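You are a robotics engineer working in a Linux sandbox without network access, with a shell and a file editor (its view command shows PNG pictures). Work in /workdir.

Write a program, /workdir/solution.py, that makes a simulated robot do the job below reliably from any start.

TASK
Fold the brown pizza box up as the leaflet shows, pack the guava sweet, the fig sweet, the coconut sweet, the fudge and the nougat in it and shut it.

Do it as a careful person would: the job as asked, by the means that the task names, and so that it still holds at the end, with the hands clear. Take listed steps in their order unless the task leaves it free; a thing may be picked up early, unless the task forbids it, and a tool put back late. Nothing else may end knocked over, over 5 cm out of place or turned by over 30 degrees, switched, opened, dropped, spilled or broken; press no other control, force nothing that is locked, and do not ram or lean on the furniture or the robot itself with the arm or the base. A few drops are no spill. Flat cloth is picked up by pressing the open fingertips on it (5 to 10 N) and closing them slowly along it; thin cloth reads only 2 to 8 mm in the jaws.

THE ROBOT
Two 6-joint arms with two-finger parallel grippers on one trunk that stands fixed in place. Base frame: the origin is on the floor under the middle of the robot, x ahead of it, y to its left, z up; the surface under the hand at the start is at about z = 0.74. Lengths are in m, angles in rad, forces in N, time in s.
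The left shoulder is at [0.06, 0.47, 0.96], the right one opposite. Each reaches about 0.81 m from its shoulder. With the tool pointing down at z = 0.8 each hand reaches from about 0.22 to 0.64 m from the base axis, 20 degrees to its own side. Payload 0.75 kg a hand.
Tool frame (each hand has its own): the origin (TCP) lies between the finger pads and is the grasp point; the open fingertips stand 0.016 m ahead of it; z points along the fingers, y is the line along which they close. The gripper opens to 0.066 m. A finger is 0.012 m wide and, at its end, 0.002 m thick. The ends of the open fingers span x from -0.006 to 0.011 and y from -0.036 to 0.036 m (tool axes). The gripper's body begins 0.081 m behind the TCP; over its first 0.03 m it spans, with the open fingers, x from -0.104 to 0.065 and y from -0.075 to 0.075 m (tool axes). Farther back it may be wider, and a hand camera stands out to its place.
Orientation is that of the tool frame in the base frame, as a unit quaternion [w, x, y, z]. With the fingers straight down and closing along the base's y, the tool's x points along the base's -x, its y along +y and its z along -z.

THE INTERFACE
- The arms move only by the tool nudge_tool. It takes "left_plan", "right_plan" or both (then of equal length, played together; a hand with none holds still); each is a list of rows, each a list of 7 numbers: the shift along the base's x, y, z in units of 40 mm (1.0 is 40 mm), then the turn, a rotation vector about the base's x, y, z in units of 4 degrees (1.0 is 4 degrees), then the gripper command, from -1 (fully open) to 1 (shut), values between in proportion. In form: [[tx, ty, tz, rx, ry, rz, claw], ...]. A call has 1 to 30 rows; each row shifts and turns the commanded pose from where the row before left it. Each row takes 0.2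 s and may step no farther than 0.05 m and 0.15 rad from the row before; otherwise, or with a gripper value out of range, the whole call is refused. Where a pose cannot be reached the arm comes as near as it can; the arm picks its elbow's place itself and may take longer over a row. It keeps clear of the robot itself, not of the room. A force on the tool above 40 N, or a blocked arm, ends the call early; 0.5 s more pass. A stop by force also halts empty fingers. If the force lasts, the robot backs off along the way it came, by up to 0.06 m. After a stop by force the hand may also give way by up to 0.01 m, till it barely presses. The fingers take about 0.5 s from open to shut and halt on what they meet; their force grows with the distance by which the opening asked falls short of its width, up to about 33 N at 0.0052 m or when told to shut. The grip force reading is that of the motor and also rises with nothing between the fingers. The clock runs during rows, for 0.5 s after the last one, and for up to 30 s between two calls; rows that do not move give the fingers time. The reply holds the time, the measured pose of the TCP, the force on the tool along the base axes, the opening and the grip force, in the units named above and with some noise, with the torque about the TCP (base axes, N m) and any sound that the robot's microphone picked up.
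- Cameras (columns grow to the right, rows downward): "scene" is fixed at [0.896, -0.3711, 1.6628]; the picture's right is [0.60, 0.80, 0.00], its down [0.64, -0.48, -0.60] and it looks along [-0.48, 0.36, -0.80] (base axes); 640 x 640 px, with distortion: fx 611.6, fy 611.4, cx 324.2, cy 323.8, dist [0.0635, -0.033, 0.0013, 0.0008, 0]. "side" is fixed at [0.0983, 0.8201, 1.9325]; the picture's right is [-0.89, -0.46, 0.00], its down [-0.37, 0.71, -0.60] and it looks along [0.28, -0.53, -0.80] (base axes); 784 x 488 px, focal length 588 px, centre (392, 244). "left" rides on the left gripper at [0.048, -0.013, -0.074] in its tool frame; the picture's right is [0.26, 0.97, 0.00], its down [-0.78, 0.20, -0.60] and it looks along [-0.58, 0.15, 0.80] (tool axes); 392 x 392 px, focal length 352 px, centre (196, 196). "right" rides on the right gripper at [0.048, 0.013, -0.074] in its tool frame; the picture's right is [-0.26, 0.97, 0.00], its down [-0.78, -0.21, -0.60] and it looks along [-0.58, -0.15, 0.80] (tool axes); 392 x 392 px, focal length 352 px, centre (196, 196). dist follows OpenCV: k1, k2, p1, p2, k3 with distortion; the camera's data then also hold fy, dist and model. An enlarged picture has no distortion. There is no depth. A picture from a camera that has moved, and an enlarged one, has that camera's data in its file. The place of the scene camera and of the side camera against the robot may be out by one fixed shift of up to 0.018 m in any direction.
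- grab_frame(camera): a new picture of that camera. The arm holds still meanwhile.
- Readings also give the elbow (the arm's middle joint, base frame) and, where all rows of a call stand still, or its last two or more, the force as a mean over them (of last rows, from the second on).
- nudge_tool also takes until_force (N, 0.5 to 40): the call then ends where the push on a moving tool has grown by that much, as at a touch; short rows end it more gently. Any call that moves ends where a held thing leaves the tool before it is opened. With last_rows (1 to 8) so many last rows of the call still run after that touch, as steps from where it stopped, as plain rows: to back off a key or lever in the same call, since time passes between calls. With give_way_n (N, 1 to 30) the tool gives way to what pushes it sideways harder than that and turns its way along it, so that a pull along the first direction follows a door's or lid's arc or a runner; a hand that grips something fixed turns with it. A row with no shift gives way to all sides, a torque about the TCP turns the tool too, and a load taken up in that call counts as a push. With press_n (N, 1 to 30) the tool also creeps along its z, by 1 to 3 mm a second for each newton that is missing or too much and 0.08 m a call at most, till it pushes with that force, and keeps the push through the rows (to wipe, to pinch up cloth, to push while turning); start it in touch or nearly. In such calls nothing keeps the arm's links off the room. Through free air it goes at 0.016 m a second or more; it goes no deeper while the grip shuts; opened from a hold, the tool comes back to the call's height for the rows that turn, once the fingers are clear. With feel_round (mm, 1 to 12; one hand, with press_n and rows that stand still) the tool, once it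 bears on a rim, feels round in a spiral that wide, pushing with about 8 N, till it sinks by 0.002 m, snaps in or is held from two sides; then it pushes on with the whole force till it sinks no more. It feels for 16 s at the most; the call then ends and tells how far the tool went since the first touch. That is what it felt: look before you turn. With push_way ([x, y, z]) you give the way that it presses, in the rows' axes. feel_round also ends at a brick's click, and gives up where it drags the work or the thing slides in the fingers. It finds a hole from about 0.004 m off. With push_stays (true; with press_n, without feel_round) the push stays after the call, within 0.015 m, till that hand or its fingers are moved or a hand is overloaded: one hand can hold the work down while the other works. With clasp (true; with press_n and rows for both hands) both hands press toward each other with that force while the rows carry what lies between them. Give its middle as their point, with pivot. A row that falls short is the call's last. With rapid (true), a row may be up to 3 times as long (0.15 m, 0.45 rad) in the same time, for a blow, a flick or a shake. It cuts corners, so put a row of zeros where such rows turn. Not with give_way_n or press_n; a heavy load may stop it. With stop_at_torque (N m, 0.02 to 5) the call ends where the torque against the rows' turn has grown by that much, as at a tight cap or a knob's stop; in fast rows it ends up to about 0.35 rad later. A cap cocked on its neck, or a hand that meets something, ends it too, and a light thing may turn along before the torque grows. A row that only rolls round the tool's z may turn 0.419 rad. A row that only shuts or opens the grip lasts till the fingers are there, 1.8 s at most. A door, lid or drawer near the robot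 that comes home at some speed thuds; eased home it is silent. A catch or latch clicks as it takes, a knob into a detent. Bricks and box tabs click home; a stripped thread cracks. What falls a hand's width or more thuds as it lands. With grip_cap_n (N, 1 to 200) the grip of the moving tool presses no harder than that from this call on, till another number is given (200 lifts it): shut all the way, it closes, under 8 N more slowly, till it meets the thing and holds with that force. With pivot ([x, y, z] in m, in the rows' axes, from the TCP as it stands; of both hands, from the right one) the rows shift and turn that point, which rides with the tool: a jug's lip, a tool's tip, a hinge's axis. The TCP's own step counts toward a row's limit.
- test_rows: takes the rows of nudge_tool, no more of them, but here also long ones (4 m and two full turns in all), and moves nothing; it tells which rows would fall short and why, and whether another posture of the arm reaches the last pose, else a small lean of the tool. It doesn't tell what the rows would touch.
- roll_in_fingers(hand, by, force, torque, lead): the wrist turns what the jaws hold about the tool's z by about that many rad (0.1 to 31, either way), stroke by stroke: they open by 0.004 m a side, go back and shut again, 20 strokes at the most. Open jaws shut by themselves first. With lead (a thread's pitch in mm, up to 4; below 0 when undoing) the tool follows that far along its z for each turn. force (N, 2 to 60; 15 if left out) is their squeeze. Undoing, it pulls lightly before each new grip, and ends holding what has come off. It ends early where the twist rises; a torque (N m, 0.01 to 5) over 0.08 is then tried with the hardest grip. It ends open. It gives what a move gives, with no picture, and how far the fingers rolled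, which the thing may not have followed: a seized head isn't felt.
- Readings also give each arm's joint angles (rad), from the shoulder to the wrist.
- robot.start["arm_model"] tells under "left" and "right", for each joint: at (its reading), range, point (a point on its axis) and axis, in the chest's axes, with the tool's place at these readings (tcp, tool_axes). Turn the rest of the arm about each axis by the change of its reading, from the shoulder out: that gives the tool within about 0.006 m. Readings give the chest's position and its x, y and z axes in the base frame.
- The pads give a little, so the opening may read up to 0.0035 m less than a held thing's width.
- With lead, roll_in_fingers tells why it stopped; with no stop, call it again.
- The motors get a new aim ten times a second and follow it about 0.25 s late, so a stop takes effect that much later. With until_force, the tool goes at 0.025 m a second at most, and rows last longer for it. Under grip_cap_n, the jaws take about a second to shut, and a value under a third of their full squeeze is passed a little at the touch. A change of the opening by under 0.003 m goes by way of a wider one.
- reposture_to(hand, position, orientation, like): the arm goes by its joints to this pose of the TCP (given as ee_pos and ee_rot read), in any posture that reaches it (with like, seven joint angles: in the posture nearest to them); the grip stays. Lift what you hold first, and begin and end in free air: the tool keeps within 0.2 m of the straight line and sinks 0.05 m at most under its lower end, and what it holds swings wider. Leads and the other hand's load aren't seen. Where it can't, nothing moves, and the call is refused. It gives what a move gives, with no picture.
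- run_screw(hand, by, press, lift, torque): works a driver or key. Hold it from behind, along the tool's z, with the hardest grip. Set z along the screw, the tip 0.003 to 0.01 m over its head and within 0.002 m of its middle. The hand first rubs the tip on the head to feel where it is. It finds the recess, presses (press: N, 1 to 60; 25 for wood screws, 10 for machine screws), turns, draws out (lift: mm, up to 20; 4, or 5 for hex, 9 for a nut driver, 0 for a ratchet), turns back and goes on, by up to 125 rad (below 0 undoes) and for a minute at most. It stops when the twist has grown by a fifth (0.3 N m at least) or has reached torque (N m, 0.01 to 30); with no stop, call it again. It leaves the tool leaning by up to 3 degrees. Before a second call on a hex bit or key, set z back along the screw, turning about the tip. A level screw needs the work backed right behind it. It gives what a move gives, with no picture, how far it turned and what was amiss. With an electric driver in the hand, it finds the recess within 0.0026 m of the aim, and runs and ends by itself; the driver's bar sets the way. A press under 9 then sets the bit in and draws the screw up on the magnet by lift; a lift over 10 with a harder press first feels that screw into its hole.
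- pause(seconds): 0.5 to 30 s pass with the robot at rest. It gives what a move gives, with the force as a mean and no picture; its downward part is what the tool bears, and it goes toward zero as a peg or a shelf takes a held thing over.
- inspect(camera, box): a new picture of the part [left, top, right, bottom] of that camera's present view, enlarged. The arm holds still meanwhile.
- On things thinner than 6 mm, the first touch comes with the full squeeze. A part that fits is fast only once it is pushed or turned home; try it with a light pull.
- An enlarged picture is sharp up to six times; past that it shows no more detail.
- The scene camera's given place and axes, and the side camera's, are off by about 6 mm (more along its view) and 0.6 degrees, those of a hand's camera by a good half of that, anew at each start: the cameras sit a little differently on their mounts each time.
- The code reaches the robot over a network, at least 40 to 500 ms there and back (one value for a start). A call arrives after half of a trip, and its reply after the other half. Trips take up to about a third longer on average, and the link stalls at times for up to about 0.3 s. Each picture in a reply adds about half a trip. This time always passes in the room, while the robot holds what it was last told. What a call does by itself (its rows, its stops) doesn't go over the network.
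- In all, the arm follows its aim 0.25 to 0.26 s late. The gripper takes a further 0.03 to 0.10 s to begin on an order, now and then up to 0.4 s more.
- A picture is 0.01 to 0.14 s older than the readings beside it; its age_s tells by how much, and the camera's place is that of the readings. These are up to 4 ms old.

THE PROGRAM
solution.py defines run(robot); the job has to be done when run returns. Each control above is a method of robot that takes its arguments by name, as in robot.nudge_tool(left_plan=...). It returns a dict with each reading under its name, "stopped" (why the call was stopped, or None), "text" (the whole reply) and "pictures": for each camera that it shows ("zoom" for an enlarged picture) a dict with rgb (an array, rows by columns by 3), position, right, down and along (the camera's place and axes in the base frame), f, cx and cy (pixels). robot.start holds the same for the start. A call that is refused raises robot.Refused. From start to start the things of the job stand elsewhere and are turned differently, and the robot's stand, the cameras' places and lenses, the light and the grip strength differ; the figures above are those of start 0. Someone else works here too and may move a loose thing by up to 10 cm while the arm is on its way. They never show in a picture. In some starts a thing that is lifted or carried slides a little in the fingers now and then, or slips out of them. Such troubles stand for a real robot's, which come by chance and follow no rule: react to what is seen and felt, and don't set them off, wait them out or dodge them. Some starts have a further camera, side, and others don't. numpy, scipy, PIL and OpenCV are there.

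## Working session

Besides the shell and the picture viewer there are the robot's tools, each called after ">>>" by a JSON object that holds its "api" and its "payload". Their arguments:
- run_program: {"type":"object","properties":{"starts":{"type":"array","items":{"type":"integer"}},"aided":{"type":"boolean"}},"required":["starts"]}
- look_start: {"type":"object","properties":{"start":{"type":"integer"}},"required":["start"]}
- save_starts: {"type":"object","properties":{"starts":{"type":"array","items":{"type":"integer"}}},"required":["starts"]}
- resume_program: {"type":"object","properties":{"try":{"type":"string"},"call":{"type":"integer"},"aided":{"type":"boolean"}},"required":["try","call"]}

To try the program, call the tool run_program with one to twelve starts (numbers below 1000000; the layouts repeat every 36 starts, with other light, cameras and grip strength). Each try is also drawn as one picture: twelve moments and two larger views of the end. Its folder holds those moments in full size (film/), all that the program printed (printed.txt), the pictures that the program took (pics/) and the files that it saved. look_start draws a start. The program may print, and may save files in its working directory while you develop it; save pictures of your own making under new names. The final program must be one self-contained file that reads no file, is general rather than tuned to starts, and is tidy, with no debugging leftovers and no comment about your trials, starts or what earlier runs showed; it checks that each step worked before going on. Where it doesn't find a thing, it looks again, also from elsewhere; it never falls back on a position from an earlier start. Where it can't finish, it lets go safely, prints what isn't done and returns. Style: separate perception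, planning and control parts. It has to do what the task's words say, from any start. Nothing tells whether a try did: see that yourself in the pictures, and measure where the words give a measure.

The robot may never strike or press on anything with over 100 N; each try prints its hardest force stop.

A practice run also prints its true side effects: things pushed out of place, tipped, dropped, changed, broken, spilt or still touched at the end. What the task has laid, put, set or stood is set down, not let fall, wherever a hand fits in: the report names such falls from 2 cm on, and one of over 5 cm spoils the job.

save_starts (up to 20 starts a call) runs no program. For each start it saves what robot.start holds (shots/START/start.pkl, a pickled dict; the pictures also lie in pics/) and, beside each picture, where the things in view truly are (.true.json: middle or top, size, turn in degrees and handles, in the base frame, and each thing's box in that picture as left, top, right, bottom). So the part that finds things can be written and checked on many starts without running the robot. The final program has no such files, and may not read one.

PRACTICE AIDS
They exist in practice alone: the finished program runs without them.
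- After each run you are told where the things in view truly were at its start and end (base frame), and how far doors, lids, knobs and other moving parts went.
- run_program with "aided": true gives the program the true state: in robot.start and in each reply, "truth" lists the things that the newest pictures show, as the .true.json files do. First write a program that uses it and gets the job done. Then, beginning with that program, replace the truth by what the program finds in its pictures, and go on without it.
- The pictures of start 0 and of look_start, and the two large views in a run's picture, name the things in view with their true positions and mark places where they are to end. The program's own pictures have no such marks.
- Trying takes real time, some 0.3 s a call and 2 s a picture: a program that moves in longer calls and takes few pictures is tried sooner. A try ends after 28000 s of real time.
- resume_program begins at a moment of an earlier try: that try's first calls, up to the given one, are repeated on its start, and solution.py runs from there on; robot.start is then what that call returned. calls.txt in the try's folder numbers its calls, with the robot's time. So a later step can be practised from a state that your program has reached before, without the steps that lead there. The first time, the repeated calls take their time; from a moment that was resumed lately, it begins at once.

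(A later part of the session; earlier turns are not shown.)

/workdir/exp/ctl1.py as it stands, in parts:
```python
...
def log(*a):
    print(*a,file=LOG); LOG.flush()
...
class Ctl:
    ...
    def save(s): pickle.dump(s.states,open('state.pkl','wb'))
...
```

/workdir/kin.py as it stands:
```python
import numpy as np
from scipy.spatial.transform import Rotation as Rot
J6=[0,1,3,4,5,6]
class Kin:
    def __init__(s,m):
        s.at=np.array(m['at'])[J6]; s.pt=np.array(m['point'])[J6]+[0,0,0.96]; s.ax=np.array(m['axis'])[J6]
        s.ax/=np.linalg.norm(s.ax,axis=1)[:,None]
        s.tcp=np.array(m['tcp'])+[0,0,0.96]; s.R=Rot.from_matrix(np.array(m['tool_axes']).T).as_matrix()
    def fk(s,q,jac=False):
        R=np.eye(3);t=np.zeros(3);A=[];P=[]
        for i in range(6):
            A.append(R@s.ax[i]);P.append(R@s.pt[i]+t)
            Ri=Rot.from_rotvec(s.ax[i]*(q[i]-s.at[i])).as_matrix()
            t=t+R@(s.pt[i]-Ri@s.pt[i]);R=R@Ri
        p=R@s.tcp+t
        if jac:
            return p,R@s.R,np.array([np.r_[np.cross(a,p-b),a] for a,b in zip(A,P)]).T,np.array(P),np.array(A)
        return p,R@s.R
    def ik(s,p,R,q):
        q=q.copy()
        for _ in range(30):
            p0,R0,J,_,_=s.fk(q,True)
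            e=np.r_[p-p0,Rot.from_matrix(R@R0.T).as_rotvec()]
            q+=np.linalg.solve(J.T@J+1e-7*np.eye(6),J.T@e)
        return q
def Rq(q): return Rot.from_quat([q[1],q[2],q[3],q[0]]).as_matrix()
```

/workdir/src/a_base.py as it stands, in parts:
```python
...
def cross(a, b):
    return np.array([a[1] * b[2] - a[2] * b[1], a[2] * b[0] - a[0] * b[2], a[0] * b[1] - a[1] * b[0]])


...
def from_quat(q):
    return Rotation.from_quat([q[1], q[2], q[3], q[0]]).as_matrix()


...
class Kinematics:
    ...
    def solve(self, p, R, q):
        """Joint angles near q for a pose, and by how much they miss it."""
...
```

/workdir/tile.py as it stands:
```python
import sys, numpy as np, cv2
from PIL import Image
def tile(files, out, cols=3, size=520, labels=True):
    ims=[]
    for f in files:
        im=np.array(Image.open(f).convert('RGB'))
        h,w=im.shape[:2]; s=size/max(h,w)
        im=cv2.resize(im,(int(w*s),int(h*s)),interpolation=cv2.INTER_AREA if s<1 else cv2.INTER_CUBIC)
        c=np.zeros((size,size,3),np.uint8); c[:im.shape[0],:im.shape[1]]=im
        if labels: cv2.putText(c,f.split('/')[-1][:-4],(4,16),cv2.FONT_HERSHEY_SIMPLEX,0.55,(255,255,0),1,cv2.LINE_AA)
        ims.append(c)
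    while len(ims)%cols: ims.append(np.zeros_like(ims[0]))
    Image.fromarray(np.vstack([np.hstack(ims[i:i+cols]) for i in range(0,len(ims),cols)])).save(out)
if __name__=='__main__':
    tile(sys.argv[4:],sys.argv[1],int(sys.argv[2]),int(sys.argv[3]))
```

View /workdir/v/a.png

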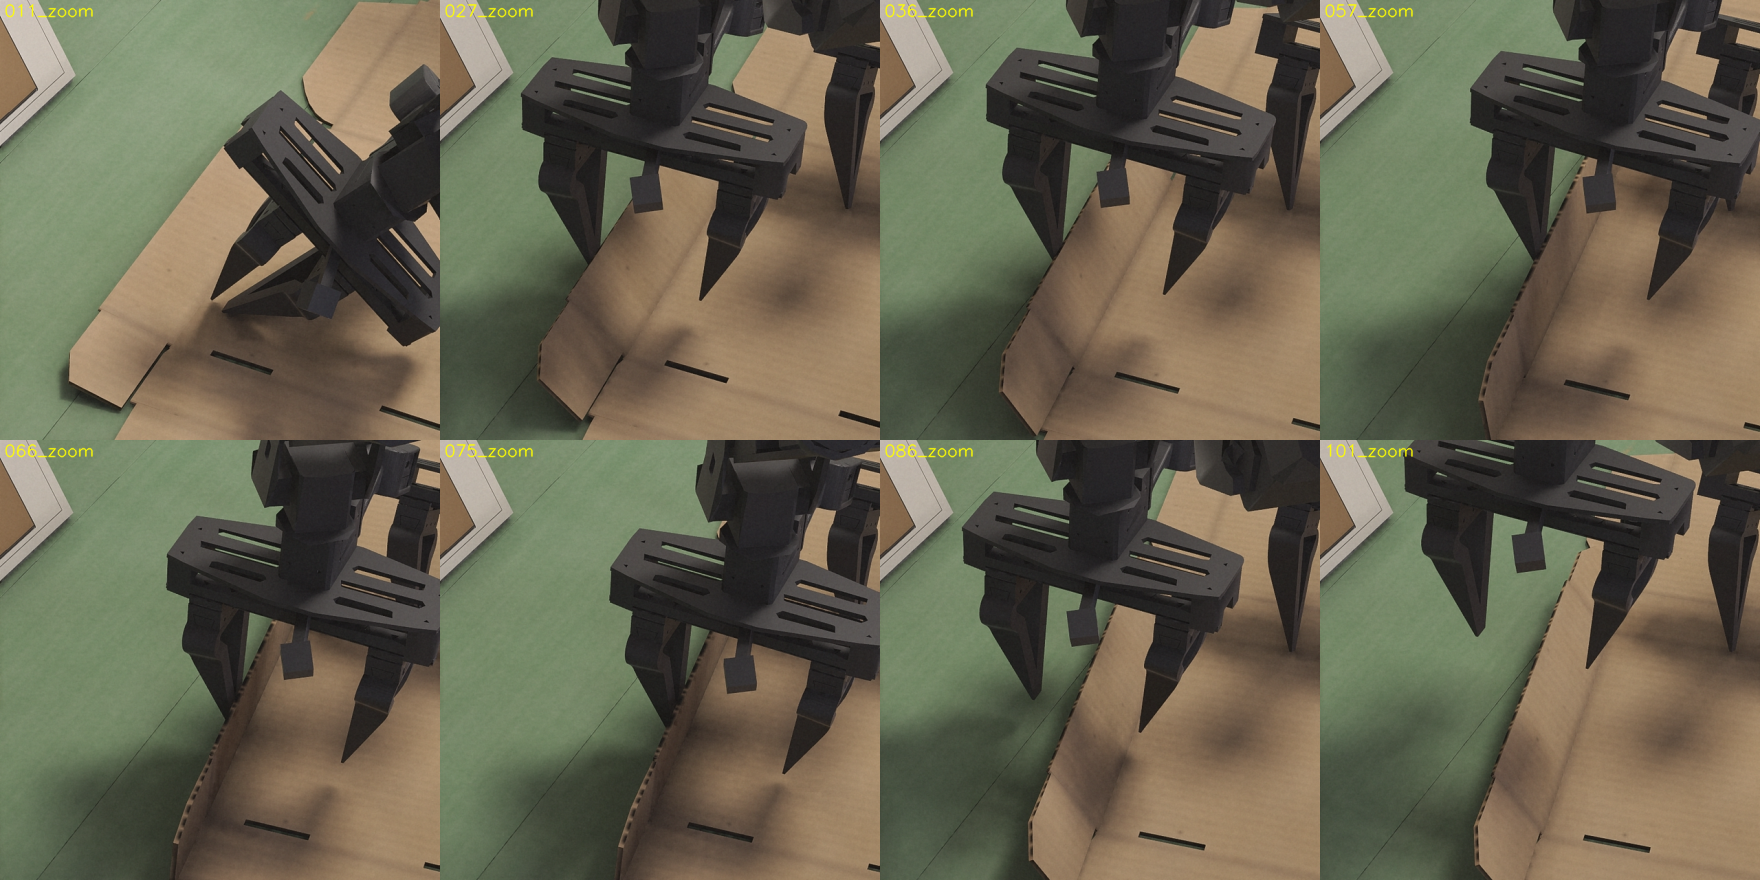

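```bash
cd /workdir && cat devutil.py flatfit.py an3.py an4.py; cat exp/e1.py | head -60; cat runs/005_start30/pics/000_left.json
```

```text
import json, numpy as np, cv2
from PIL import Image
def load_pic(path):
    p=json.load(open(path[:-4]+'.json')); p={k:(np.array(v) if isinstance(v,list) else v) for k,v in p.items()}
    p['rgb']=np.array(Image.open(path).convert('RGB')); return p
def proj(p,X):
    d=np.asarray(X)-p['position']; x=d@p['right']/(d@p['along']); y=d@p['down']/(d@p['along'])
    if 'dist' in p:
        k1,k2,p1,p2,k3=p['dist']; r2=x*x+y*y; g=1+k1*r2+k2*r2*r2+k3*r2**3
        x,y=x*g+2*p1*x*y+p2*(r2+2*x*x), y*g+p1*(r2+2*y*y)+2*p2*x*y
    return np.stack([p['cx']+p['f']*x,p['cy']+p.get('fy',p['f'])*y],-1)
def rectify(p,c,yaw,xr,yr,res,z=0.743):
    xs=np.arange(xr[0],xr[1],res); ys=np.arange(yr[0],yr[1],res)
    Y,X=np.meshgrid(ys,xs); a=np.radians(yaw)
    W=np.stack([c[0]+np.cos(a)*X-np.sin(a)*Y,c[1]+np.sin(a)*X+np.cos(a)*Y,np.full_like(X,z)],-1)
    uv=proj(p,W).astype(np.float32)-0.5
    return cv2.remap(p['rgb'],uv[...,0],uv[...,1],cv2.INTER_LINEAR)
import numpy as np, cv2
from scipy.spatial.transform import Rotation as Rot
from scipy.optimize import least_squares
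from scipy import ndimage as ndi
HALF=[(0,-196.5),(32,-196.5),(34,-199.5),(67,-199.5),(69,-196.5),(86.5,-196.5),(89.5,-144.5),(93,-144.5),(93,-98),(91.5,-96.5),(91.5,-93),(94.6,-93),(94.6,-151.5),(128,-151.5),(138,-131.5),(138,-93),(139.5,-93),(139.5,93),(138,93),(138,128),(128,147),(94.6,147),(94.6,93),(91.5,93),(91.5,144.5),(88,144.5),(88,149),(96,150.5),(104,156),(112,165),(120,177),(127,192),(127,304),(88,320),(88,327.5),(81,327.5),(70,367),(0,367)]
def outline():
    h=np.array(HALF,float); return np.r_[h,(h*[-1,1])[::-1][1:-1]]/1000
RES=0.00025; X0,Y0=-0.3,-0.35
def sdf():
    m=np.zeros((int(0.85/RES),int(0.6/RES)),np.uint8)
    f=lambda P:np.round((np.array(P)-[X0,Y0])/RES*16).astype(np.int32)
    cv2.fillPoly(m,[f(outline())],1,shift=4)
    for s in (1,-1): cv2.fillPoly(m,[f(np.array([(32*s,-91.7),(69*s,-91.7),(69*s,-87.3),(32*s,-87.3)])/1000)],0,shift=4)
    return (cv2.distanceTransform(1-m,cv2.DIST_L2,5)-cv2.distanceTransform(m,cv2.DIST_L2,5))*RES
SDF=sdf()
def look(P): return ndi.map_coordinates(SDF,[(P[:,1]-Y0)/RES,(P[:,0]-X0)/RES],order=1,mode='nearest')
def boundary(rgb):
    im=cv2.GaussianBlur(rgb.astype(np.float32),(0,0),0.8); s=im.sum(2)+20
    f=(im[...,0]-im[...,1])/s
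    card=(f>0.035)&(f<0.12)&(im[...,1]>im[...,2])&(s>150); green=(f<-0.04)&(s>130)&(im[...,1]>im[...,2]*1.1)
    k=np.ones((7,7),np.uint8)
    ok=(cv2.dilate(card.astype(np.uint8),k)>0)&(cv2.dilate(green.astype(np.uint8),k)>0)
    g=im[...,0]-im[...,1]
    mid=(np.median(g[card])+np.median(g[green]))/2 if card.any() and green.any() else 0
    g=g-mid; pts=[]
    for ax in (0,1):
        a=g[:-1,:-1]; b=g[1:,:-1] if ax==0 else g[:-1,1:]
        v,u=np.nonzero((a*b<0)&ok[:-1,:-1]); t=a[v,u]/(a[v,u]-b[v,u])
        pts.append(np.c_[u+t*(ax==1),v+t*(ax==0)]+0.5)
    return np.vstack(pts)
def rays(p,uv):
    x=(uv[:,0]-p['cx'])/p['f']; y=(uv[:,1]-p['cy'])/p.get('fy',p['f'])
    if 'dist' in p:
        K=np.array([[p['f'],0,p['cx']],[0,p['fy'],p['cy']],[0,0,1]])
        x,y=cv2.undistortPoints(uv[:,None],K,np.array(p['dist']))[:,0].T
    return np.c_[x,y,np.ones_like(x)]
def cam(p): return np.array(p['position']),Rot.from_matrix(np.stack([p['right'],p['down'],p['along']],1)).as_matrix()
def toplane(c,R,d,box,z=0.743):
    D=d@R.T; t=(z-c[2])/np.minimum(D[:,2],-1e-3); W=c+D*t[:,None]; a=box[2]
    Q=(W[:,:2]-box[:2])@np.array([[np.cos(a),-np.sin(a)],[np.sin(a),np.cos(a)]])
    return Q,t
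def fit(p,box):
    uv=boundary(p['rgb']); d=rays(p,uv); c,R=cam(p)
    Q,t=toplane(c,R,d,box); keep=np.abs(look(Q))<0.05; d=d[keep][::2]
    if len(d)<80: return None
    x=np.zeros(6)
    def res(x,sc):
        Q,t=toplane(c+x[:3],Rot.from_rotvec(x[3:]).as_matrix()@R,d,box)
        return np.r_[look(Q)/t*350/sc, x[:3]/0.03, x[3:]/0.1]
    for sc in (20,8,3,1):
        o=least_squares(res,x,args=(sc,),loss='cauchy',x_scale=[.01]*3+[.05]*3); x=o.x
    r=res(x,1)[:-6]; cov=np.linalg.inv(o.jac.T@o.jac)
    return x,np.mean(np.abs(r)<1.5),len(d),np.sqrt(np.diag(cov)),d[np.abs(r)<3]
from kin import *
import pickle
np.set_printoptions(precision=1,suppress=True,linewidth=200)
for run in ('005_start30','005_start21'):
  D=pickle.load(open(f'runs/{run}/log.pkl','rb'))
  for hand in ('left','right'):
    K=Kin(D['start']['arm_model'][hand]); prev=None;rows=[]
    for e in D['log']:
        if e['hand']!=hand: continue
        r=e['r'];q=np.array(r[hand+'_joint angles'])[J6]; p,R,J,P,A=K.fk(q,True)
        qm=K.ik(np.array(r[hand+'_ee_pos']),Rq(r[hand+'_ee_rot']),q)
        qc=K.ik(e['p'],e['R'],q)
        com=[P[2]*0.5+P[1]*0.5,(P[2]+P[4])/2,P[4]*0.45+p*0.55-0.01*R[:,0]]; m=[0.8,1.0,1.0]
        tau=np.array([sum(mm*9.8*np.cross(cc-P[j],[0,0,-1])@A[j] for mm,cc,k in zip(m,com,(1,2,5)) if k>=j) for j in range(6)])
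        if prev is not None and abs(q[4])>0.3:
            rows.append(np.r_[(qm-prev)*1000,(qm-qc)*1000,tau,(qc-prevc)*1000,'pic' in e])
        prev=qm;prevc=qc
    rows=np.array(rows)
    print(run,hand)
    for j in range(6):
        big=(np.abs(rows[:,j])>6)&(rows[:,-1]==0)
        X=np.c_[np.ones(big.sum()),np.sign(rows[big,j]),rows[big,12+j]]
        c=np.linalg.lstsq(X,rows[big,6+j],rcond=None)[0]
        print('  joint',j,big.sum(),c,'res',np.std(rows[big,6+j]-X@c).round(1))
    if run=='005_start21':
        o=np.argsort(rows[:,13]); print(rows[o][::2][:,[13,19,1,7,14,20,2,8,24]] if hand=='right' else '')
from kin import *
import pickle
np.set_printoptions(precision=2,suppress=True,linewidth=200)
for run in ('005_start30','005_start21'):
  D=pickle.load(open(f'runs/{run}/log.pkl','rb'))
  for hand in ('right',):
    K=Kin(D['start']['arm_model'][hand]); data=[]
    for e in D['log']:
        if e['hand']!=hand: continue
        r=e['r'];q=np.array(r[hand+'_joint angles'])[J6]; p,R,J,P,A=K.fk(q,True)
        qm=K.ik(np.array(r[hand+'_ee_pos']),Rq(r[hand+'_ee_rot']),q)
        qc=K.ik(e['p'],e['R'],q)
        com=[P[2]*0.5+P[1]*0.5,(P[2]+P[4])/2,P[4]*0.45+p*0.55-0.01*R[:,0]]; m=[0.8,1.0,1.0]
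        g=np.array([sum(mm*9.8*np.cross(cc-P[j],[0,0,-1])@A[j] for mm,cc,k in zip(m,com,(1,2,5)) if k>=j) for j in range(6)])
        if abs(q[4])>0.3: data.append((J,qm-qc,g,np.array(r[hand+'_mean force']),np.array(r[hand+'_ft_torque'])))
    for name in ('pinv3','first3','full6'):
        X=[];Y=[]
        for J,dq,g,F,T in data:
            if name=='pinv3': M=np.linalg.pinv(J[:3].T)
            elif name=='first3': M=np.c_[np.linalg.inv(J[:3,:3].T),np.zeros((3,3))]
            else: M=np.linalg.inv(J.T)[:3]
            X.append(np.c_[M*dq,(M*g)[:,1:3],M[:,:3]]);Y.append(F)
        X=np.vstack(X);Y=np.concatenate(Y);c=np.linalg.lstsq(X,Y,rcond=None)[0]
        print(run,name,c,'res',np.std(Y-X@c).round(2),'of',Y.std().round(2))
def run(robot):
    try: log('can read', open('/workdir/tile.py').read()[:10])
    except Exception as e: log('no read',e)
    c=Ctl(robot); L,R=c.L,c.R
    L.offset=np.array([-15.,19.1,-22.8,-10.5,69.9,-48.9])*MM; R.offset=np.array([1.,1.7,2.5,11.5,-19.,-34.8])*MM
    B=turn(UP*-178.4*DEG); O=np.array([0.34,0.019,0.74])
    W=lambda x,y,z: O+B@np.array([x,y,z])*MM
    # left holds
    RL=tool_frame(B@[0,0.35,-1],B@[-1,0,0])
    tip=lambda P,Rt,y=0: P-Rt@[0,y,0.016]
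    c.go(L,tip(W(55,-75,60),RL),RL,0.0); c.go(L,tip(W(55,-75,10),RL),RL)
    for z in (6,3,0,-3,-6):
        c.go(L,tip(W(55,-75,z),RL),RL,settle=False); log(z,(L.pose()[0]+RL@[0,0,0.016]-O)*1000,L.force)
    c.angles('held')
    # right: straddle the far side wall; tool y = box -x (outward)
    def RR(roll):
        return turn(B@np.array([0,1,0])*roll*DEG)@tool_frame(B@[0,-0.25,-1],B@[1,0,0])
    R0=RR(-6)
    log('R0',R0)
    # outer finger is at tool -y
    def at(x,z,roll,gap=0.066): Rt=RR(roll); return (tip(W(x,60,z),Rt,-gap/2),Rt,gap)
    c.go(R,*at(-146,50,-6)); c.go(R,*at(-146,8,-6)); c.grab('right'); c.zoom('scene',W(-120,60,20))
    for z in (4,2,0,-2):
        c.go(R,*at(-146,z,-6),settle=False); p,Rt=R.pose(); log(z,B.T@(p+Rt@[0,-.033,0.016]-O)*1000,B.T@(p+Rt@[0,.033,0.016]-O)*1000,R.force)
    for x in (-143,-140,-137,-134):
        c.go(R,*at(x,-1,-6),settle=False); p,Rt=R.pose(); log(x,B.T@(p+Rt@[0,-.033,0.016]-O)*1000,R.force); c.angles()
    c.grab('right'); c.zoom('scene',W(-120,60,20))
    for a in (5,10,15,20,30,40,50):
        r=42
        c.go(R,*at(-91.5-r*np.cos(a*DEG),r*np.sin(a*DEG),-6),settle=False); p,Rt=R.pose(); log(a,B.T@(p+Rt@[0,-.033,0.016]-O)*1000,R.force)
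        if a in (15,50): c.zoom('scene',W(-120,60,20))
        c.angles()
    for x,z in ((-110,32),(-100,32),(-93,32),(-100,32),(-115,32),(-93,32),(-80,32),(-70,32),(-85,32),(-110,32)):
        c.go(R,*at(x,z,-6),settle=False); p,Rt=R.pose(); log(x,B.T@(p+Rt@[0,-.033,0.016]-O)*1000,R.force); c.angles()
    c.zoom('scene',W(-120,60,20))
    for k in range(3):
        c.take(robot.pause(seconds=3)); c.angles()
{"position": [0.326, 0.1753, 1.0766], "right": [-0.2566, 0.9665, 0.0054], "down": [0.7798, 0.2037, 0.592], "along": [0.571, 0.1561, -0.8059], "f": 351.6, "cx": 196.0, "cy": 196.0, "age_s": 0.045}
```

```bash
cd /workdir && python3 tile.py v/a.png 4 392 shots/{0,1,2,3}/pics/000_left.png shots/{0,1,2,3}/pics/000_right.png shots/{14,15,16,17}/pics/000_left.png; python3 - <<'EOF'
import pickle,numpy as np
from scipy.spatial.transform import Rotation
np.set_printoptions(precision=4,suppress=True,linewidth=200)
for k in range(0,36,4):
    s=pickle.load(open(f'shots/{k}/start.pkl','rb'))
    for h in('left','right'):
        p=s['pictures'][h]; q=s[h+'_ee_rot']; R=Rotation.from_quat(q[1:]+q[:1]).as_matrix()
        print(k,h,R.T@(np.array(p['position'])-s[h+'_ee_pos']),R.T@p['right'],R.T@p['along'],p['f'],p['cx'],p['cy'],p.get('dist'),p['rgb'].shape)
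print(s['pictures']['left'].keys(), s['pictures']['scene'].keys())
EOF
```

```text
0 left [ 0.0478 -0.0118 -0.0745] [ 0.2562  0.9666 -0.0003] [-0.5761  0.153   0.803 ] 351.6 196.0 196.0 None (392, 392, 3)
0 right [ 0.0484  0.0128 -0.0745] [-0.2559  0.9666 -0.0002] [-0.5753 -0.1521  0.8036] 351.6 196.0 196.0 None (392, 392, 3)
4 left [ 0.0476 -0.013  -0.0748] [0.2558 0.9667 0.0017] [-0.5762  0.1511  0.8033] 351.6 196.0 196.0 None (392, 392, 3)
4 right [ 0.0484  0.0128 -0.0744] [-0.2566  0.9666  0.0005] [-0.5759 -0.1533  0.803 ] 351.6 196.0 196.0 None (392, 392, 3)
8 left [ 0.0483 -0.0118 -0.0745] [ 0.2555  0.9668 -0.0009] [-0.5766  0.1532  0.8026] 351.6 196.0 196.0 None (392, 392, 3)
8 right [ 0.0485  0.0131 -0.0742] [-0.2558  0.9668  0.001 ] [-0.5779 -0.1538  0.8015] 351.6 196.0 196.0 None (392, 392, 3)
12 left [ 0.0483 -0.0141 -0.0747] [ 0.2555  0.9667 -0.    ] [-0.5759  0.1523  0.8032] 351.6 196.0 196.0 None (392, 392, 3)
12 right [ 0.0486  0.0125 -0.0745] [-0.2556  0.9667  0.0011] [-0.5766 -0.1535  0.8025] 351.6 196.0 196.0 None (392, 392, 3)
16 left [ 0.0488 -0.0141 -0.0748] [ 0.2559  0.9667 -0.0016] [-0.5771  0.154   0.8021] 351.6 196.0 196.0 None (392, 392, 3)
16 right [ 0.0486  0.0127 -0.0745] [-0.2559  0.9668 -0.0015] [-0.5765 -0.1513  0.8029] 351.6 196.0 196.0 None (392, 392, 3)
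20 left [ 0.0492 -0.0123 -0.0743] [0.2571 0.9663 0.0014] [-0.5769  0.1524  0.8025] 351.6 196.0 196.0 None (392, 392, 3)
20 right [ 0.0487  0.013  -0.074 ] [-0.2554  0.9668  0.0009] [-0.577  -0.1532  0.8023] 351.6 196.0 196.0 None (392, 392, 3)
24 left [ 0.0472 -0.0129 -0.0748] [ 0.2554  0.9668 -0.0011] [-0.5753  0.153   0.8036] 351.6 196.0 196.0 None (392, 392, 3)
24 right [ 0.0485  0.0129 -0.0743] [-0.2561  0.9667  0.0006] [-0.5752 -0.1529  0.8036] 351.6 196.0 196.0 None (392, 392, 3)
28 left [ 0.048  -0.012  -0.0746] [0.2548 0.967  0.0007] [-0.5768  0.1514  0.8027] 351.6 196.0 196.0 None (392, 392, 3)
28 right [ 0.0484  0.0124 -0.0741] [-0.2576  0.9663  0.0001] [-0.5764 -0.1539  0.8025] 351.6 196.0 196.0 None (392, 392, 3)
32 left [ 0.0485 -0.0142 -0.0748] [0.2572 0.9663 0.0008] [-0.5792  0.1535  0.8005] 351.6 196.0 196.0 None (392, 392, 3)
32 right [ 0.0485  0.0127 -0.0745] [-0.2558  0.9668 -0.0007] [-0.5784 -0.1525  0.8013] 351.6 196.0 196.0 None (392, 392, 3)
dict_keys(['position', 'right', 'down', 'along', 'f', 'cx', 'cy', 'age_s', 'rgb']) dict_keys(['position', 'right', 'down', 'along', 'f', 'cx', 'cy', 'fy', 'dist', 'model', 'age_s', 'rgb'])
```

View /workdir/v/a.png

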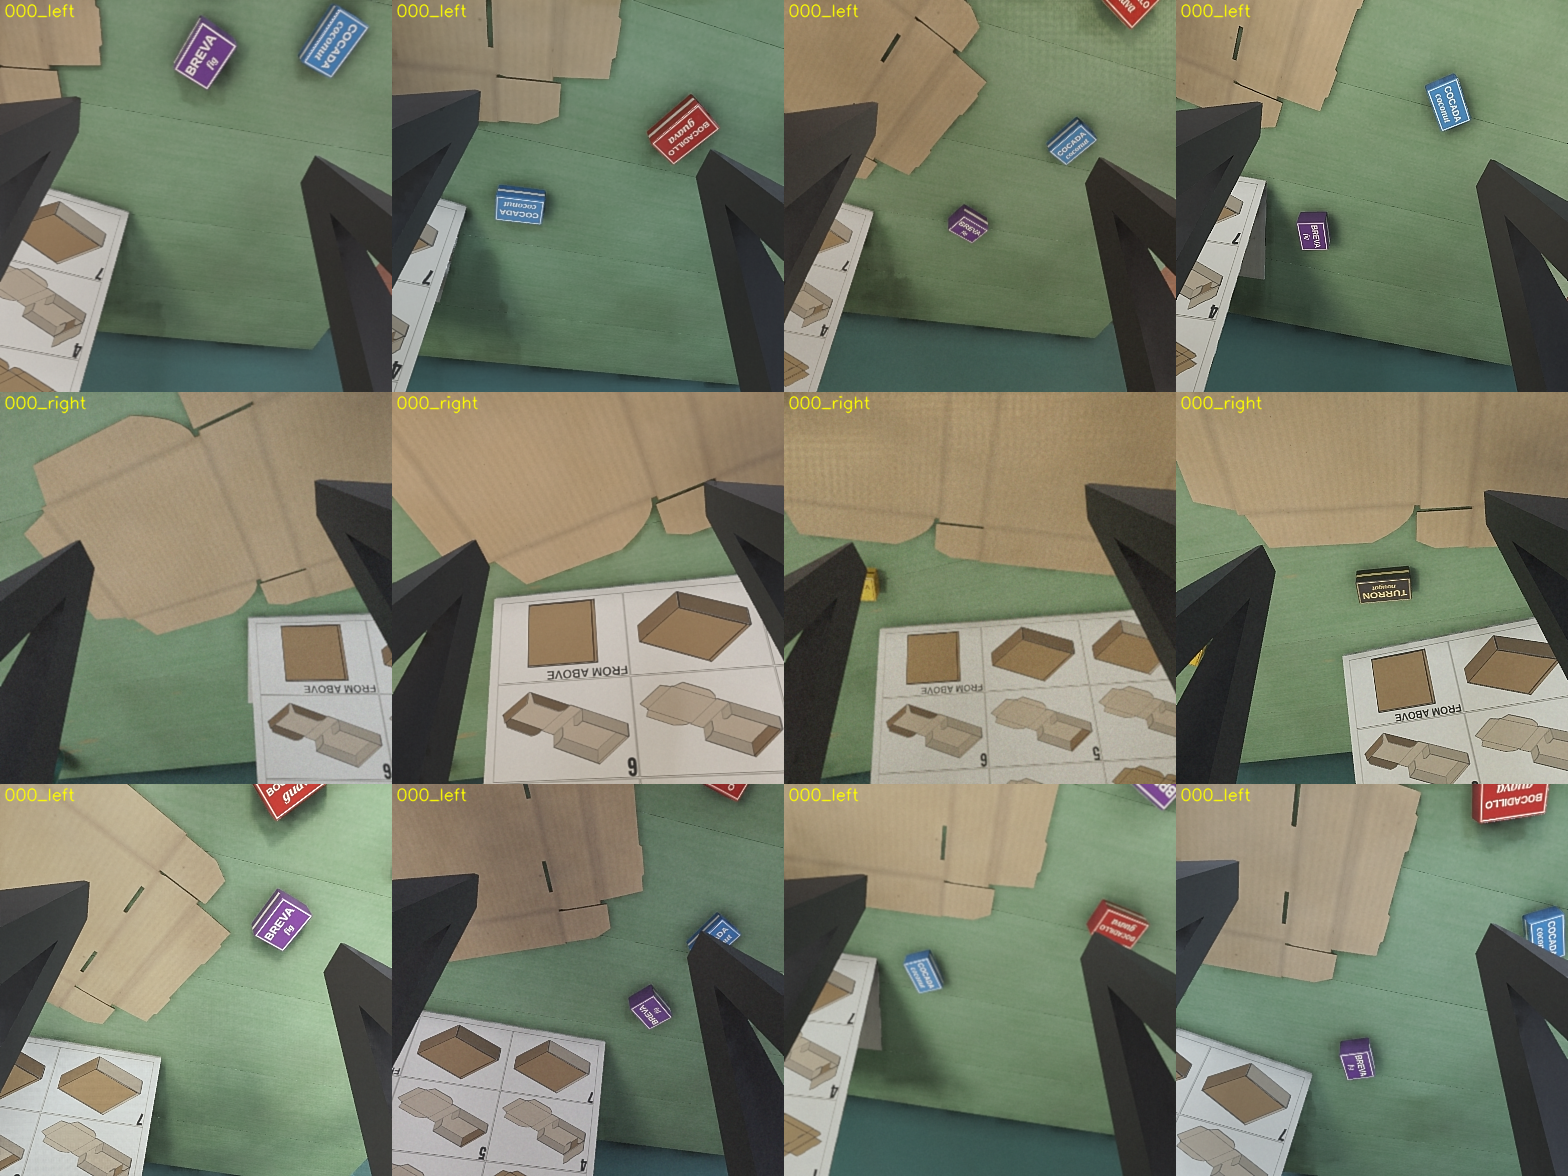

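```bash
cd /workdir && cat > an5.py <<'EOF'
import pickle,numpy as np,cv2
from scipy.spatial.transform import Rotation
np.set_printoptions(precision=2,suppress=True,linewidth=200)
res={'left':[],'right':[]}
for k in range(36):
    s=pickle.load(open(f'shots/{k}/start.pkl','rb'))
    for h in('left','right'):
        im=cv2.GaussianBlur(s['pictures'][h]['rgb'].astype(np.float32),(0,0),0.7)
        seeds=[(15,150),(345,260)] if h=='left' else [(45,260),(377,150)]
        cols=[np.median(im[y-6:y+6,x-6:x+6].reshape(-1,3),0) for x,y in seeds]
        m=(im.max(2)<max(c.max() for c in cols)+28)&(im[...,1]-im[...,2]<10)
        m=cv2.morphologyEx(m.astype(np.uint8),cv2.MORPH_OPEN,np.ones((3,3)))
        n,lab=cv2.connectedComponents(m); out=[]
        for x,y in seeds:
            c=max(cv2.findContours((lab==lab[y,x]).astype(np.uint8),cv2.RETR_EXTERNAL,cv2.CHAIN_APPROX_NONE)[0],key=len)
            P=cv2.approxPolyDP(c,2.0,True)[:,0]+0.5
            out.append(P)
        res[h].append(out)
        if k<6: print(k,h,cols,[P.astype(int).tolist() for P in out])
pickle.dump(res,open('an5.pkl','wb'))
EOF
python3 an5.py
python3 - <<'EOF'
import numpy as np,cv2
from PIL import Image
a=[np.array(Image.open(f'/workdir/shots/{k}/pics/000_left.png').convert('RGB')) for k in (0,14)]
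b=[np.clip(255*(x/255.)**0.5,0,255).astype(np.uint8) for x in a]
Image.fromarray(np.hstack([cv2.resize(x,None,fx=2.2,fy=2.2,interpolation=cv2.INTER_CUBIC) for x in b])).save('/workdir/v/a.png')
EOF
```

```text
0 left [array([58.2 , 58.13, 58.04], dtype=float32), array([46.88, 45.52, 45.72], dtype=float32)] [[[78, 98], [0, 105], [0, 277], [77, 132]], [[315, 157], [302, 181], [330, 320], [328, 333], [332, 340], [342, 391], [391, 391], [391, 295], [366, 252], [369, 250], [391, 273], [391, 197]]]
0 right [array([43.28, 43.52, 45.42], dtype=float32), array([48.95, 49.14, 46.97], dtype=float32)] [[[0, 190], [0, 266], [28, 240], [30, 242], [0, 295], [0, 391], [183, 391], [184, 388], [187, 391], [195, 390], [196, 387], [199, 391], [201, 386], [217, 388], [218, 391], [226, 387], [232, 391], [244, 391], [247, 385], [255, 390], [254, 370], [56, 387], [64, 370], [63, 365], [70, 368], [68, 363], [58, 357], [93, 175], [81, 152], [76, 150], [64, 159], [57, 160]], [[316, 89], [317, 122], [391, 257], [391, 92]]]
1 left [array([45.4, 49.9, 52.1], dtype=float32), array([42.44, 44.19, 44.21], dtype=float32)] [[[87, 91], [0, 96], [0, 285], [86, 124]], [[391, 191], [374, 190], [376, 183], [370, 176], [358, 174], [355, 168], [353, 174], [340, 164], [340, 160], [335, 161], [328, 153], [320, 150], [317, 151], [305, 174], [346, 374], [345, 385], [26, 356], [20, 377], [25, 375], [32, 378], [47, 378], [53, 371], [87, 370], [145, 377], [300, 383], [315, 388], [346, 387], [348, 391], [391, 391], [391, 281], [368, 241], [371, 240], [391, 258]]]
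1 right [array([41.5 , 40.54, 41.12], dtype=float32), array([50.73, 50.06, 46.25], dtype=float32)] [[[83, 149], [71, 154], [65, 161], [59, 161], [0, 192], [0, 270], [30, 240], [35, 240], [0, 302], [0, 391], [90, 391], [90, 387], [62, 390], [55, 388], [96, 177]], [[312, 91], [316, 125], [391, 264], [391, 96], [370, 95], [366, 100], [361, 98], [363, 105], [358, 102], [355, 107], [352, 105], [354, 100], [342, 102], [326, 96], [324, 90], [321, 93]]]
2 left [array([60.56, 56.09, 51.06], dtype=float32), array([40.11, 36.75, 34.34], dtype=float32)] [[[89, 103], [0, 115], [0, 318], [88, 138], [91, 118]], [[391, 200], [320, 160], [314, 161], [303, 186], [330, 320], [312, 339], [58, 313], [35, 389], [44, 391], [48, 384], [51, 391], [61, 381], [59, 375], [63, 372], [59, 365], [70, 362], [73, 369], [81, 363], [83, 357], [86, 364], [90, 354], [96, 355], [97, 350], [91, 352], [89, 347], [79, 354], [72, 353], [74, 349], [81, 349], [83, 344], [79, 334], [90, 335], [90, 342], [94, 337], [94, 344], [104, 346], [101, 353], [105, 353], [105, 342], [115, 346], [110, 349], [111, 354], [115, 354], [119, 346], [126, 344], [132, 345], [125, 350], [129, 350], [133, 355], [136, 351], [139, 356], [147, 350], [151, 357], [144, 356], [141, 358], [142, 363], [150, 361], [151, 357], [156, 360], [155, 357], [159, 353], [165, 358], [159, 367], [164, 368], [170, 358], [173, 362], [180, 357], [180, 354], [173, 355], [172, 349], [166, 351], [168, 343], [170, 347], [174, 345], [178, 349], [181, 349], [180, 344], [187, 347], [187, 353], [182, 356], [191, 362], [197, 358], [191, 360], [186, 354], [190, 353], [188, 350], [196, 345], [205, 346], [207, 343], [223, 345], [226, 348], [234, 346], [235, 343], [242, 347], [254, 344], [258, 348], [263, 345], [280, 350], [308, 350], [314, 343], [323, 341], [321, 338], [324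, 335], [321, 334], [327, 333], [328, 326], [342, 391], [391, 391], [391, 298], [363, 251], [366, 247], [391, 273]]]
2 right [array([44.62, 42.86, 38.64], dtype=float32), array([46.59, 45.08, 37.95], dtype=float32)] [[[67, 152], [35, 171], [9, 192], [9, 185], [0, 191], [4, 195], [0, 197], [0, 251], [13, 239], [19, 238], [15, 249], [0, 271], [0, 391], [82, 391], [81, 388], [85, 386], [85, 381], [46, 387], [36, 386], [80, 176]], [[306, 95], [305, 108], [308, 109], [310, 104], [311, 108], [316, 107], [318, 113], [324, 117], [321, 124], [310, 121], [308, 130], [312, 133], [313, 141], [318, 143], [320, 153], [322, 145], [326, 145], [327, 156], [332, 157], [329, 161], [324, 158], [327, 161], [326, 167], [332, 169], [329, 173], [333, 174], [337, 188], [342, 190], [342, 199], [348, 199], [347, 209], [370, 251], [391, 296], [391, 103], [377, 102], [366, 112], [363, 111], [367, 108], [365, 105], [359, 114], [349, 112], [354, 111], [349, 108], [350, 104], [347, 105], [349, 112], [338, 112], [325, 102]]]
3 left [array([46.9 , 49.2 , 47.43], dtype=float32), array([41.75, 42.08, 42.29], dtype=float32)] [[[84, 103], [0, 112], [0, 295], [81, 139]], [[391, 202], [317, 161], [313, 163], [301, 186], [335, 354], [335, 366], [61, 312], [51, 313], [44, 340], [57, 343], [86, 343], [104, 350], [131, 350], [133, 354], [140, 354], [141, 357], [151, 356], [152, 360], [173, 358], [185, 363], [231, 359], [249, 361], [267, 368], [285, 369], [294, 373], [295, 377], [306, 376], [330, 381], [333, 380], [334, 374], [338, 377], [341, 391], [391, 391], [391, 301], [364, 254], [368, 254], [391, 277]]]
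3 right [array([36.49, 37.31, 37.67], dtype=float32), array([41.15, 43.72, 38.5 ], dtype=float32)] [[[86, 155], [75, 158], [0, 201], [0, 282], [28, 252], [32, 252], [24, 273], [0, 313], [0, 391], [59, 391], [64, 375], [89, 378], [116, 373], [132, 375], [137, 370], [165, 370], [169, 374], [175, 371], [175, 361], [69, 372], [63, 370], [97, 177]], [[309, 100], [312, 133], [391, 284], [391, 107]]]
4 left [array([45.61, 44.75, 43.85], dtype=float32), array([53.36, 51.58, 46.05], dtype=float32)] [[[62, 81], [0, 83], [0, 228], [63, 119]], [[329, 149], [312, 179], [354, 361], [358, 391], [391, 391], [391, 260], [382, 247], [384, 243], [391, 247], [391, 190]]]
4 right [array([46.93, 45.61, 42.75], dtype=float32), array([47.64, 46.95, 41.67], dtype=float32)] [[[70, 153], [57, 158], [41, 173], [33, 171], [30, 176], [25, 175], [0, 189], [0, 265], [12, 253], [16, 253], [0, 281], [0, 391], [44, 389], [85, 184]], [[325, 89], [327, 126], [391, 236], [391, 106], [387, 109]]]
5 left [array([46.13, 45.72, 45.4 ], dtype=float32), array([44.54, 45.73, 42.06], dtype=float32)] [[[76, 76], [61, 76], [61, 80], [58, 76], [0, 76], [0, 245], [75, 112]], [[315, 139], [302, 163], [302, 172], [349, 391], [391, 391], [391, 273], [363, 226], [364, 223], [391, 246], [391, 175]]]
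5 right [array([49.36, 48.08, 47.75], dtype=float32), array([60.55, 60.75, 54.49], dtype=float32)] [[[76, 148], [27, 169], [26, 173], [16, 176], [12, 182], [0, 186], [0, 260], [23, 238], [27, 239], [0, 286], [0, 391], [46, 391], [89, 180], [88, 170]], [[317, 89], [318, 123], [391, 259], [391, 93]]]
```

View /workdir/v/a.png

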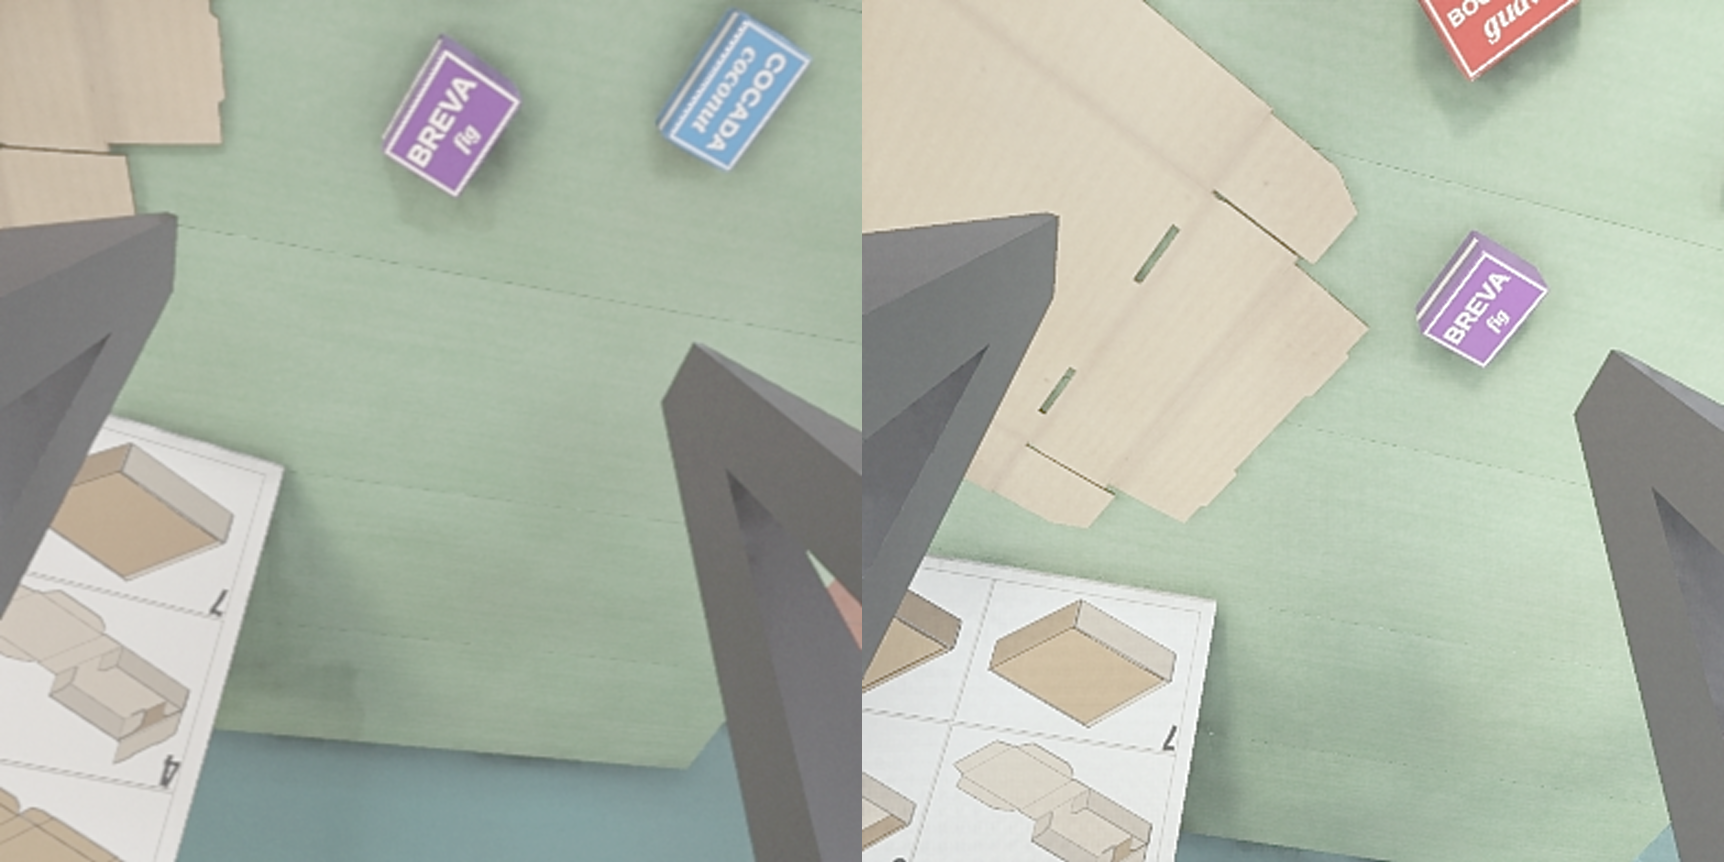

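```bash
cd /workdir && cat > an6.py <<'EOF'
import pickle,numpy as np,cv2
from scipy.spatial.transform import Rotation as Rot
from scipy.optimize import least_squares
np.set_printoptions(precision=2,suppress=True,linewidth=200)
F=351.6
def nominal(h):
    s=1 if h=='left' else -1
    r=np.array([s*0.2559,0.9667,0]); a=np.array([-0.5765,s*0.1526,0.8027]); return np.array([0.0483,-s*0.0129,-0.0745]),Rot.from_matrix(np.stack([r,np.cross(a,r),a],1)).as_matrix()
pics=[]
for k in range(36):
    s=pickle.load(open(f'shots/{k}/start.pkl','rb'))
    for h in('left','right'):
        im=cv2.GaussianBlur(s['pictures'][h]['rgb'].astype(np.float32),(0,0),0.8)
        sig=np.clip(((im.max(2)-50)/50).clip(0)+((im.max(2)-im.min(2))/20-0.25).clip(0),0,1.2)
        pics.append((h,sig.astype(np.float32),k))
def lines(g,gap=66):
    xa,xb,z,xc,t,xd,yd=g; P=[];N=[]
    for s in(-1,1):
        y=s*gap/2
        for a,b,n,lo,hi in (((xa,y,z),(xb,y,z),8,.15,.85),((xb,y,z),(xc,y,z-35),14,.05,1),((xd,y+s*yd,z-20),(xa,y+s*t,z),12,0,.9)):
            a=np.array(a);b=np.array(b); u=np.linspace(lo,hi,n)[:,None]; P.append(a+(b-a)*u); N.append(np.tile(s*(b-a)/np.linalg.norm(b-a),(n,1)))
    return np.vstack(P)/1000,np.vstack(N)
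def proj(h,m,X):
    c,R=nominal(h); R=Rot.from_rotvec(m[3:]).as_matrix()@R; d=(X-c-m[:3])@R; return 195.5+F*d[:,:2]/d[:,2:]
def search(sig,uv,n,reach):
    t=np.arange(-reach,reach+1.); G=uv[:,None]+n[:,None]*t[None,:,None]
    v=cv2.remap(sig,G[...,0].astype(np.float32),G[...,1].astype(np.float32),cv2.INTER_LINEAR,borderMode=cv2.BORDER_REPLICATE)
    g=v[:,2:]-v[:,:-2]; i=np.clip(g.argmax(1),1,g.shape[1]-2); r=np.arange(len(i)); a,b,c=g[r,i-1],g[r,i],g[r,i+1]
    off=t[1:-1][i]+np.clip(0.5*(a-c)/np.minimum(a-2*b+c,-1e-6),-.5,.5)
    ok=(b>0.25)&(uv>3).all(1)&(uv<388).all(1); return uv+n*off[:,None],ok
g=np.array([8,-4,16,-22,1,12,7.]); M=np.zeros((72,6))
for it,reach in enumerate((30,25,15,8,5,4,4,4)):
    obs=[]
    P,T=lines(g)
    for i,(h,sig,k) in enumerate(pics):
        uv=proj(h,M[i],P); t=proj(h,M[i],P+T*1e-4)-uv; t/=np.linalg.norm(t,axis=1)[:,None]; n=np.c_[-t[:,1],t[:,0]]
        q,ok=search(sig,uv,n,reach); obs.append((q,n,ok))
    sc=reach/6
    def res(i,m,P): q,n,ok=obs[i]; return ((proj(pics[i][0],m,P)-q)*n).sum(1)*ok
    for rep in range(3):
        # Schur: one GN step with robust weights
        A=np.zeros((7+432,7+432)); b=np.zeros(7+432); P=lines(g)[0]; dP=[lines(g+np.eye(7)[j]*0.01)[0] for j in range(7)]; rms=[]
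        for i in range(72):
            r=res(i,M[i],P); J=np.c_[np.array([(res(i,M[i],p)-r)/0.01 for p in dP]).T,np.array([(res(i,M[i]+np.eye(6)[j]*1e-5,P)-r)/1e-5 for j in range(6)]).T]
            w=1/(1+(r/sc)**2)/(sc*2)**2; ix=np.r_[0:7,7+6*i:13+6*i]; A[np.ix_(ix,ix)]+=J.T@(J*w[:,None]); b[ix]-=J.T@(w*r)
            pr=1/np.array([.002]*3+[.004]*3)**2; A[ix[7:],ix[7:]]+=pr; b[ix[7:]]-=pr*M[i]; rms.append(np.median(np.abs(r[obs[i][2]])))
        A[:7,:7]+=np.eye(7)*0.01
        d=np.linalg.solve(A,b); g=g+d[:7]; M+=d[7:].reshape(72,6)
    print(reach,g,np.mean(rms),np.max(rms),np.mean([o[2].mean() for o in obs]),np.min([o[2].mean() for o in obs]))
print(M[0::2].mean(0)*1000,M[1::2].mean(0)*1000,M.std(0)*1000,np.abs(M).max(0)*1000); print(M[[60,61,42,43]]*1000)
print(np.sqrt(np.diag(np.linalg.inv(A)))[:7])
# colours
for h in('left','right','scene','side'):
    out=[]
    for k in range(36):
        im=cv2.GaussianBlur(pickle.load(open(f'shots/{k}/start.pkl','rb'))['pictures'][h]['rgb'].astype(np.float32),(0,0),1)+5
        u=np.log(im[...,0]/im[...,1]); v=np.log(im[...,2]/im[...,1]); V=im.max(2)
        card=(u>0.05)&(u<0.32)&(v<-0.1)&(v>-0.5)&(V>70); gr=(u<-0.08)&(v<-0.1)&(V>70); rb=(V<70)&(np.abs(u)<0.15)&(np.abs(v)<0.2)
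        if card.sum()>500: out.append([np.median(u[card]),np.median(v[card]),np.median(V[card]),np.median(u[gr]),np.median(v[gr]),np.median(V[gr]),np.median(u[rb]),np.median(v[rb]),np.median(V[rb])])
    print(h); print(np.percentile(out,[0,50,100],axis=0))
EOF
python3 an6.py
```

```text
30 [ 9.36 -0.04 14.42 -4.41 -1.74 12.08  9.44] 1.9468479220116452 9.558276721656298 0.9107434640522877 0.39705882352941174
25 [ 9.27 -0.92 14.56 -7.04 -1.97 12.23 10.08] 1.4778986654448751 7.963771485795746 0.9746732026143792 0.4852941176470588
15 [ 8.96 -0.9  14.53 -7.38 -1.07 12.58  9.7 ] 1.1521680071322804 6.81257390409003 0.9607843137254903 0.47058823529411764
8 [ 8.74 -0.79 14.54 -7.72 -0.05 13.26  7.86] 0.6972683181344836 2.7742988706508624 0.9564950980392157 0.4852941176470588
5 [ 8.76 -0.75 14.6  -7.97  0.16 13.42  7.45] 0.4056989593378397 1.5369899772964022 0.9370915032679739 0.47058823529411764
4 [ 8.7  -0.76 14.62 -8.11  0.46 13.36  7.69] 0.2699376195318562 0.9387992931212568 0.8925653594771242 0.3088235294117647
4 [ 8.64 -0.78 14.62 -8.18  0.7  13.28  7.98] 0.2323078747373496 0.9667760030496252 0.8792892156862746 0.29411764705882354
4 [ 8.6  -0.79 14.62 -8.22  0.86 13.23  8.14] 0.21611065572469657 0.632460046214928 0.8700980392156864 0.3088235294117647
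[ 0.25  0.16 -0.33  1.52  0.08 -1.47] [-0.25 -0.12  0.33 -1.97 -0.09  1.7 ] [2.25 1.6  2.94 2.46 0.94 2.79] [5.63 3.53 7.78 5.74 2.51 7.32]
[[ 2.73 -0.4  -3.55  1.9   0.05 -0.07]
 [ 2.11 -1.64 -1.82  0.38  1.39  0.68]
 [ 1.1   1.19 -7.07 -0.93 -1.28  0.46]
 [-3.98  2.52  6.57 -3.22 -1.13 -1.84]]
[0.28 0.24 0.24 0.24 0.44 0.27 0.41]
left
[[  0.06  -0.3  119.86  -0.28  -0.34 101.7   -0.09  -0.12  41.84]
 [  0.12  -0.21 157.26  -0.18  -0.23 136.22  -0.    -0.03  53.85]
 [  0.3   -0.14 193.89  -0.09  -0.16 168.81   0.13   0.06  67.23]]
right
[[  0.09  -0.28 131.23  -0.25  -0.3  110.6   -0.07  -0.1   38.86]
 [  0.13  -0.22 167.71  -0.16  -0.23 141.22   0.01  -0.02  50.67]
 [  0.16  -0.15 240.25  -0.09  -0.16 179.95   0.07   0.07  64.51]]
scene
[[  0.08  -0.29 134.39  -0.22  -0.31 111.23  -0.05  -0.1   39.71]
 [  0.14  -0.2  166.07  -0.15  -0.22 143.67   0.01  -0.03  55.64]
 [  0.26  -0.13 196.37  -0.09  -0.14 173.26   0.06   0.08  63.29]]
side
[[  0.09  -0.27 126.3   -0.32  -0.31  97.22  -0.06  -0.1   46.16]
 [  0.19  -0.2  162.57  -0.15  -0.23 139.48   0.02  -0.02  58.5 ]
 [  0.3   -0.13 221.19  -0.11  -0.14 170.25   0.09   0.07  64.29]]
```

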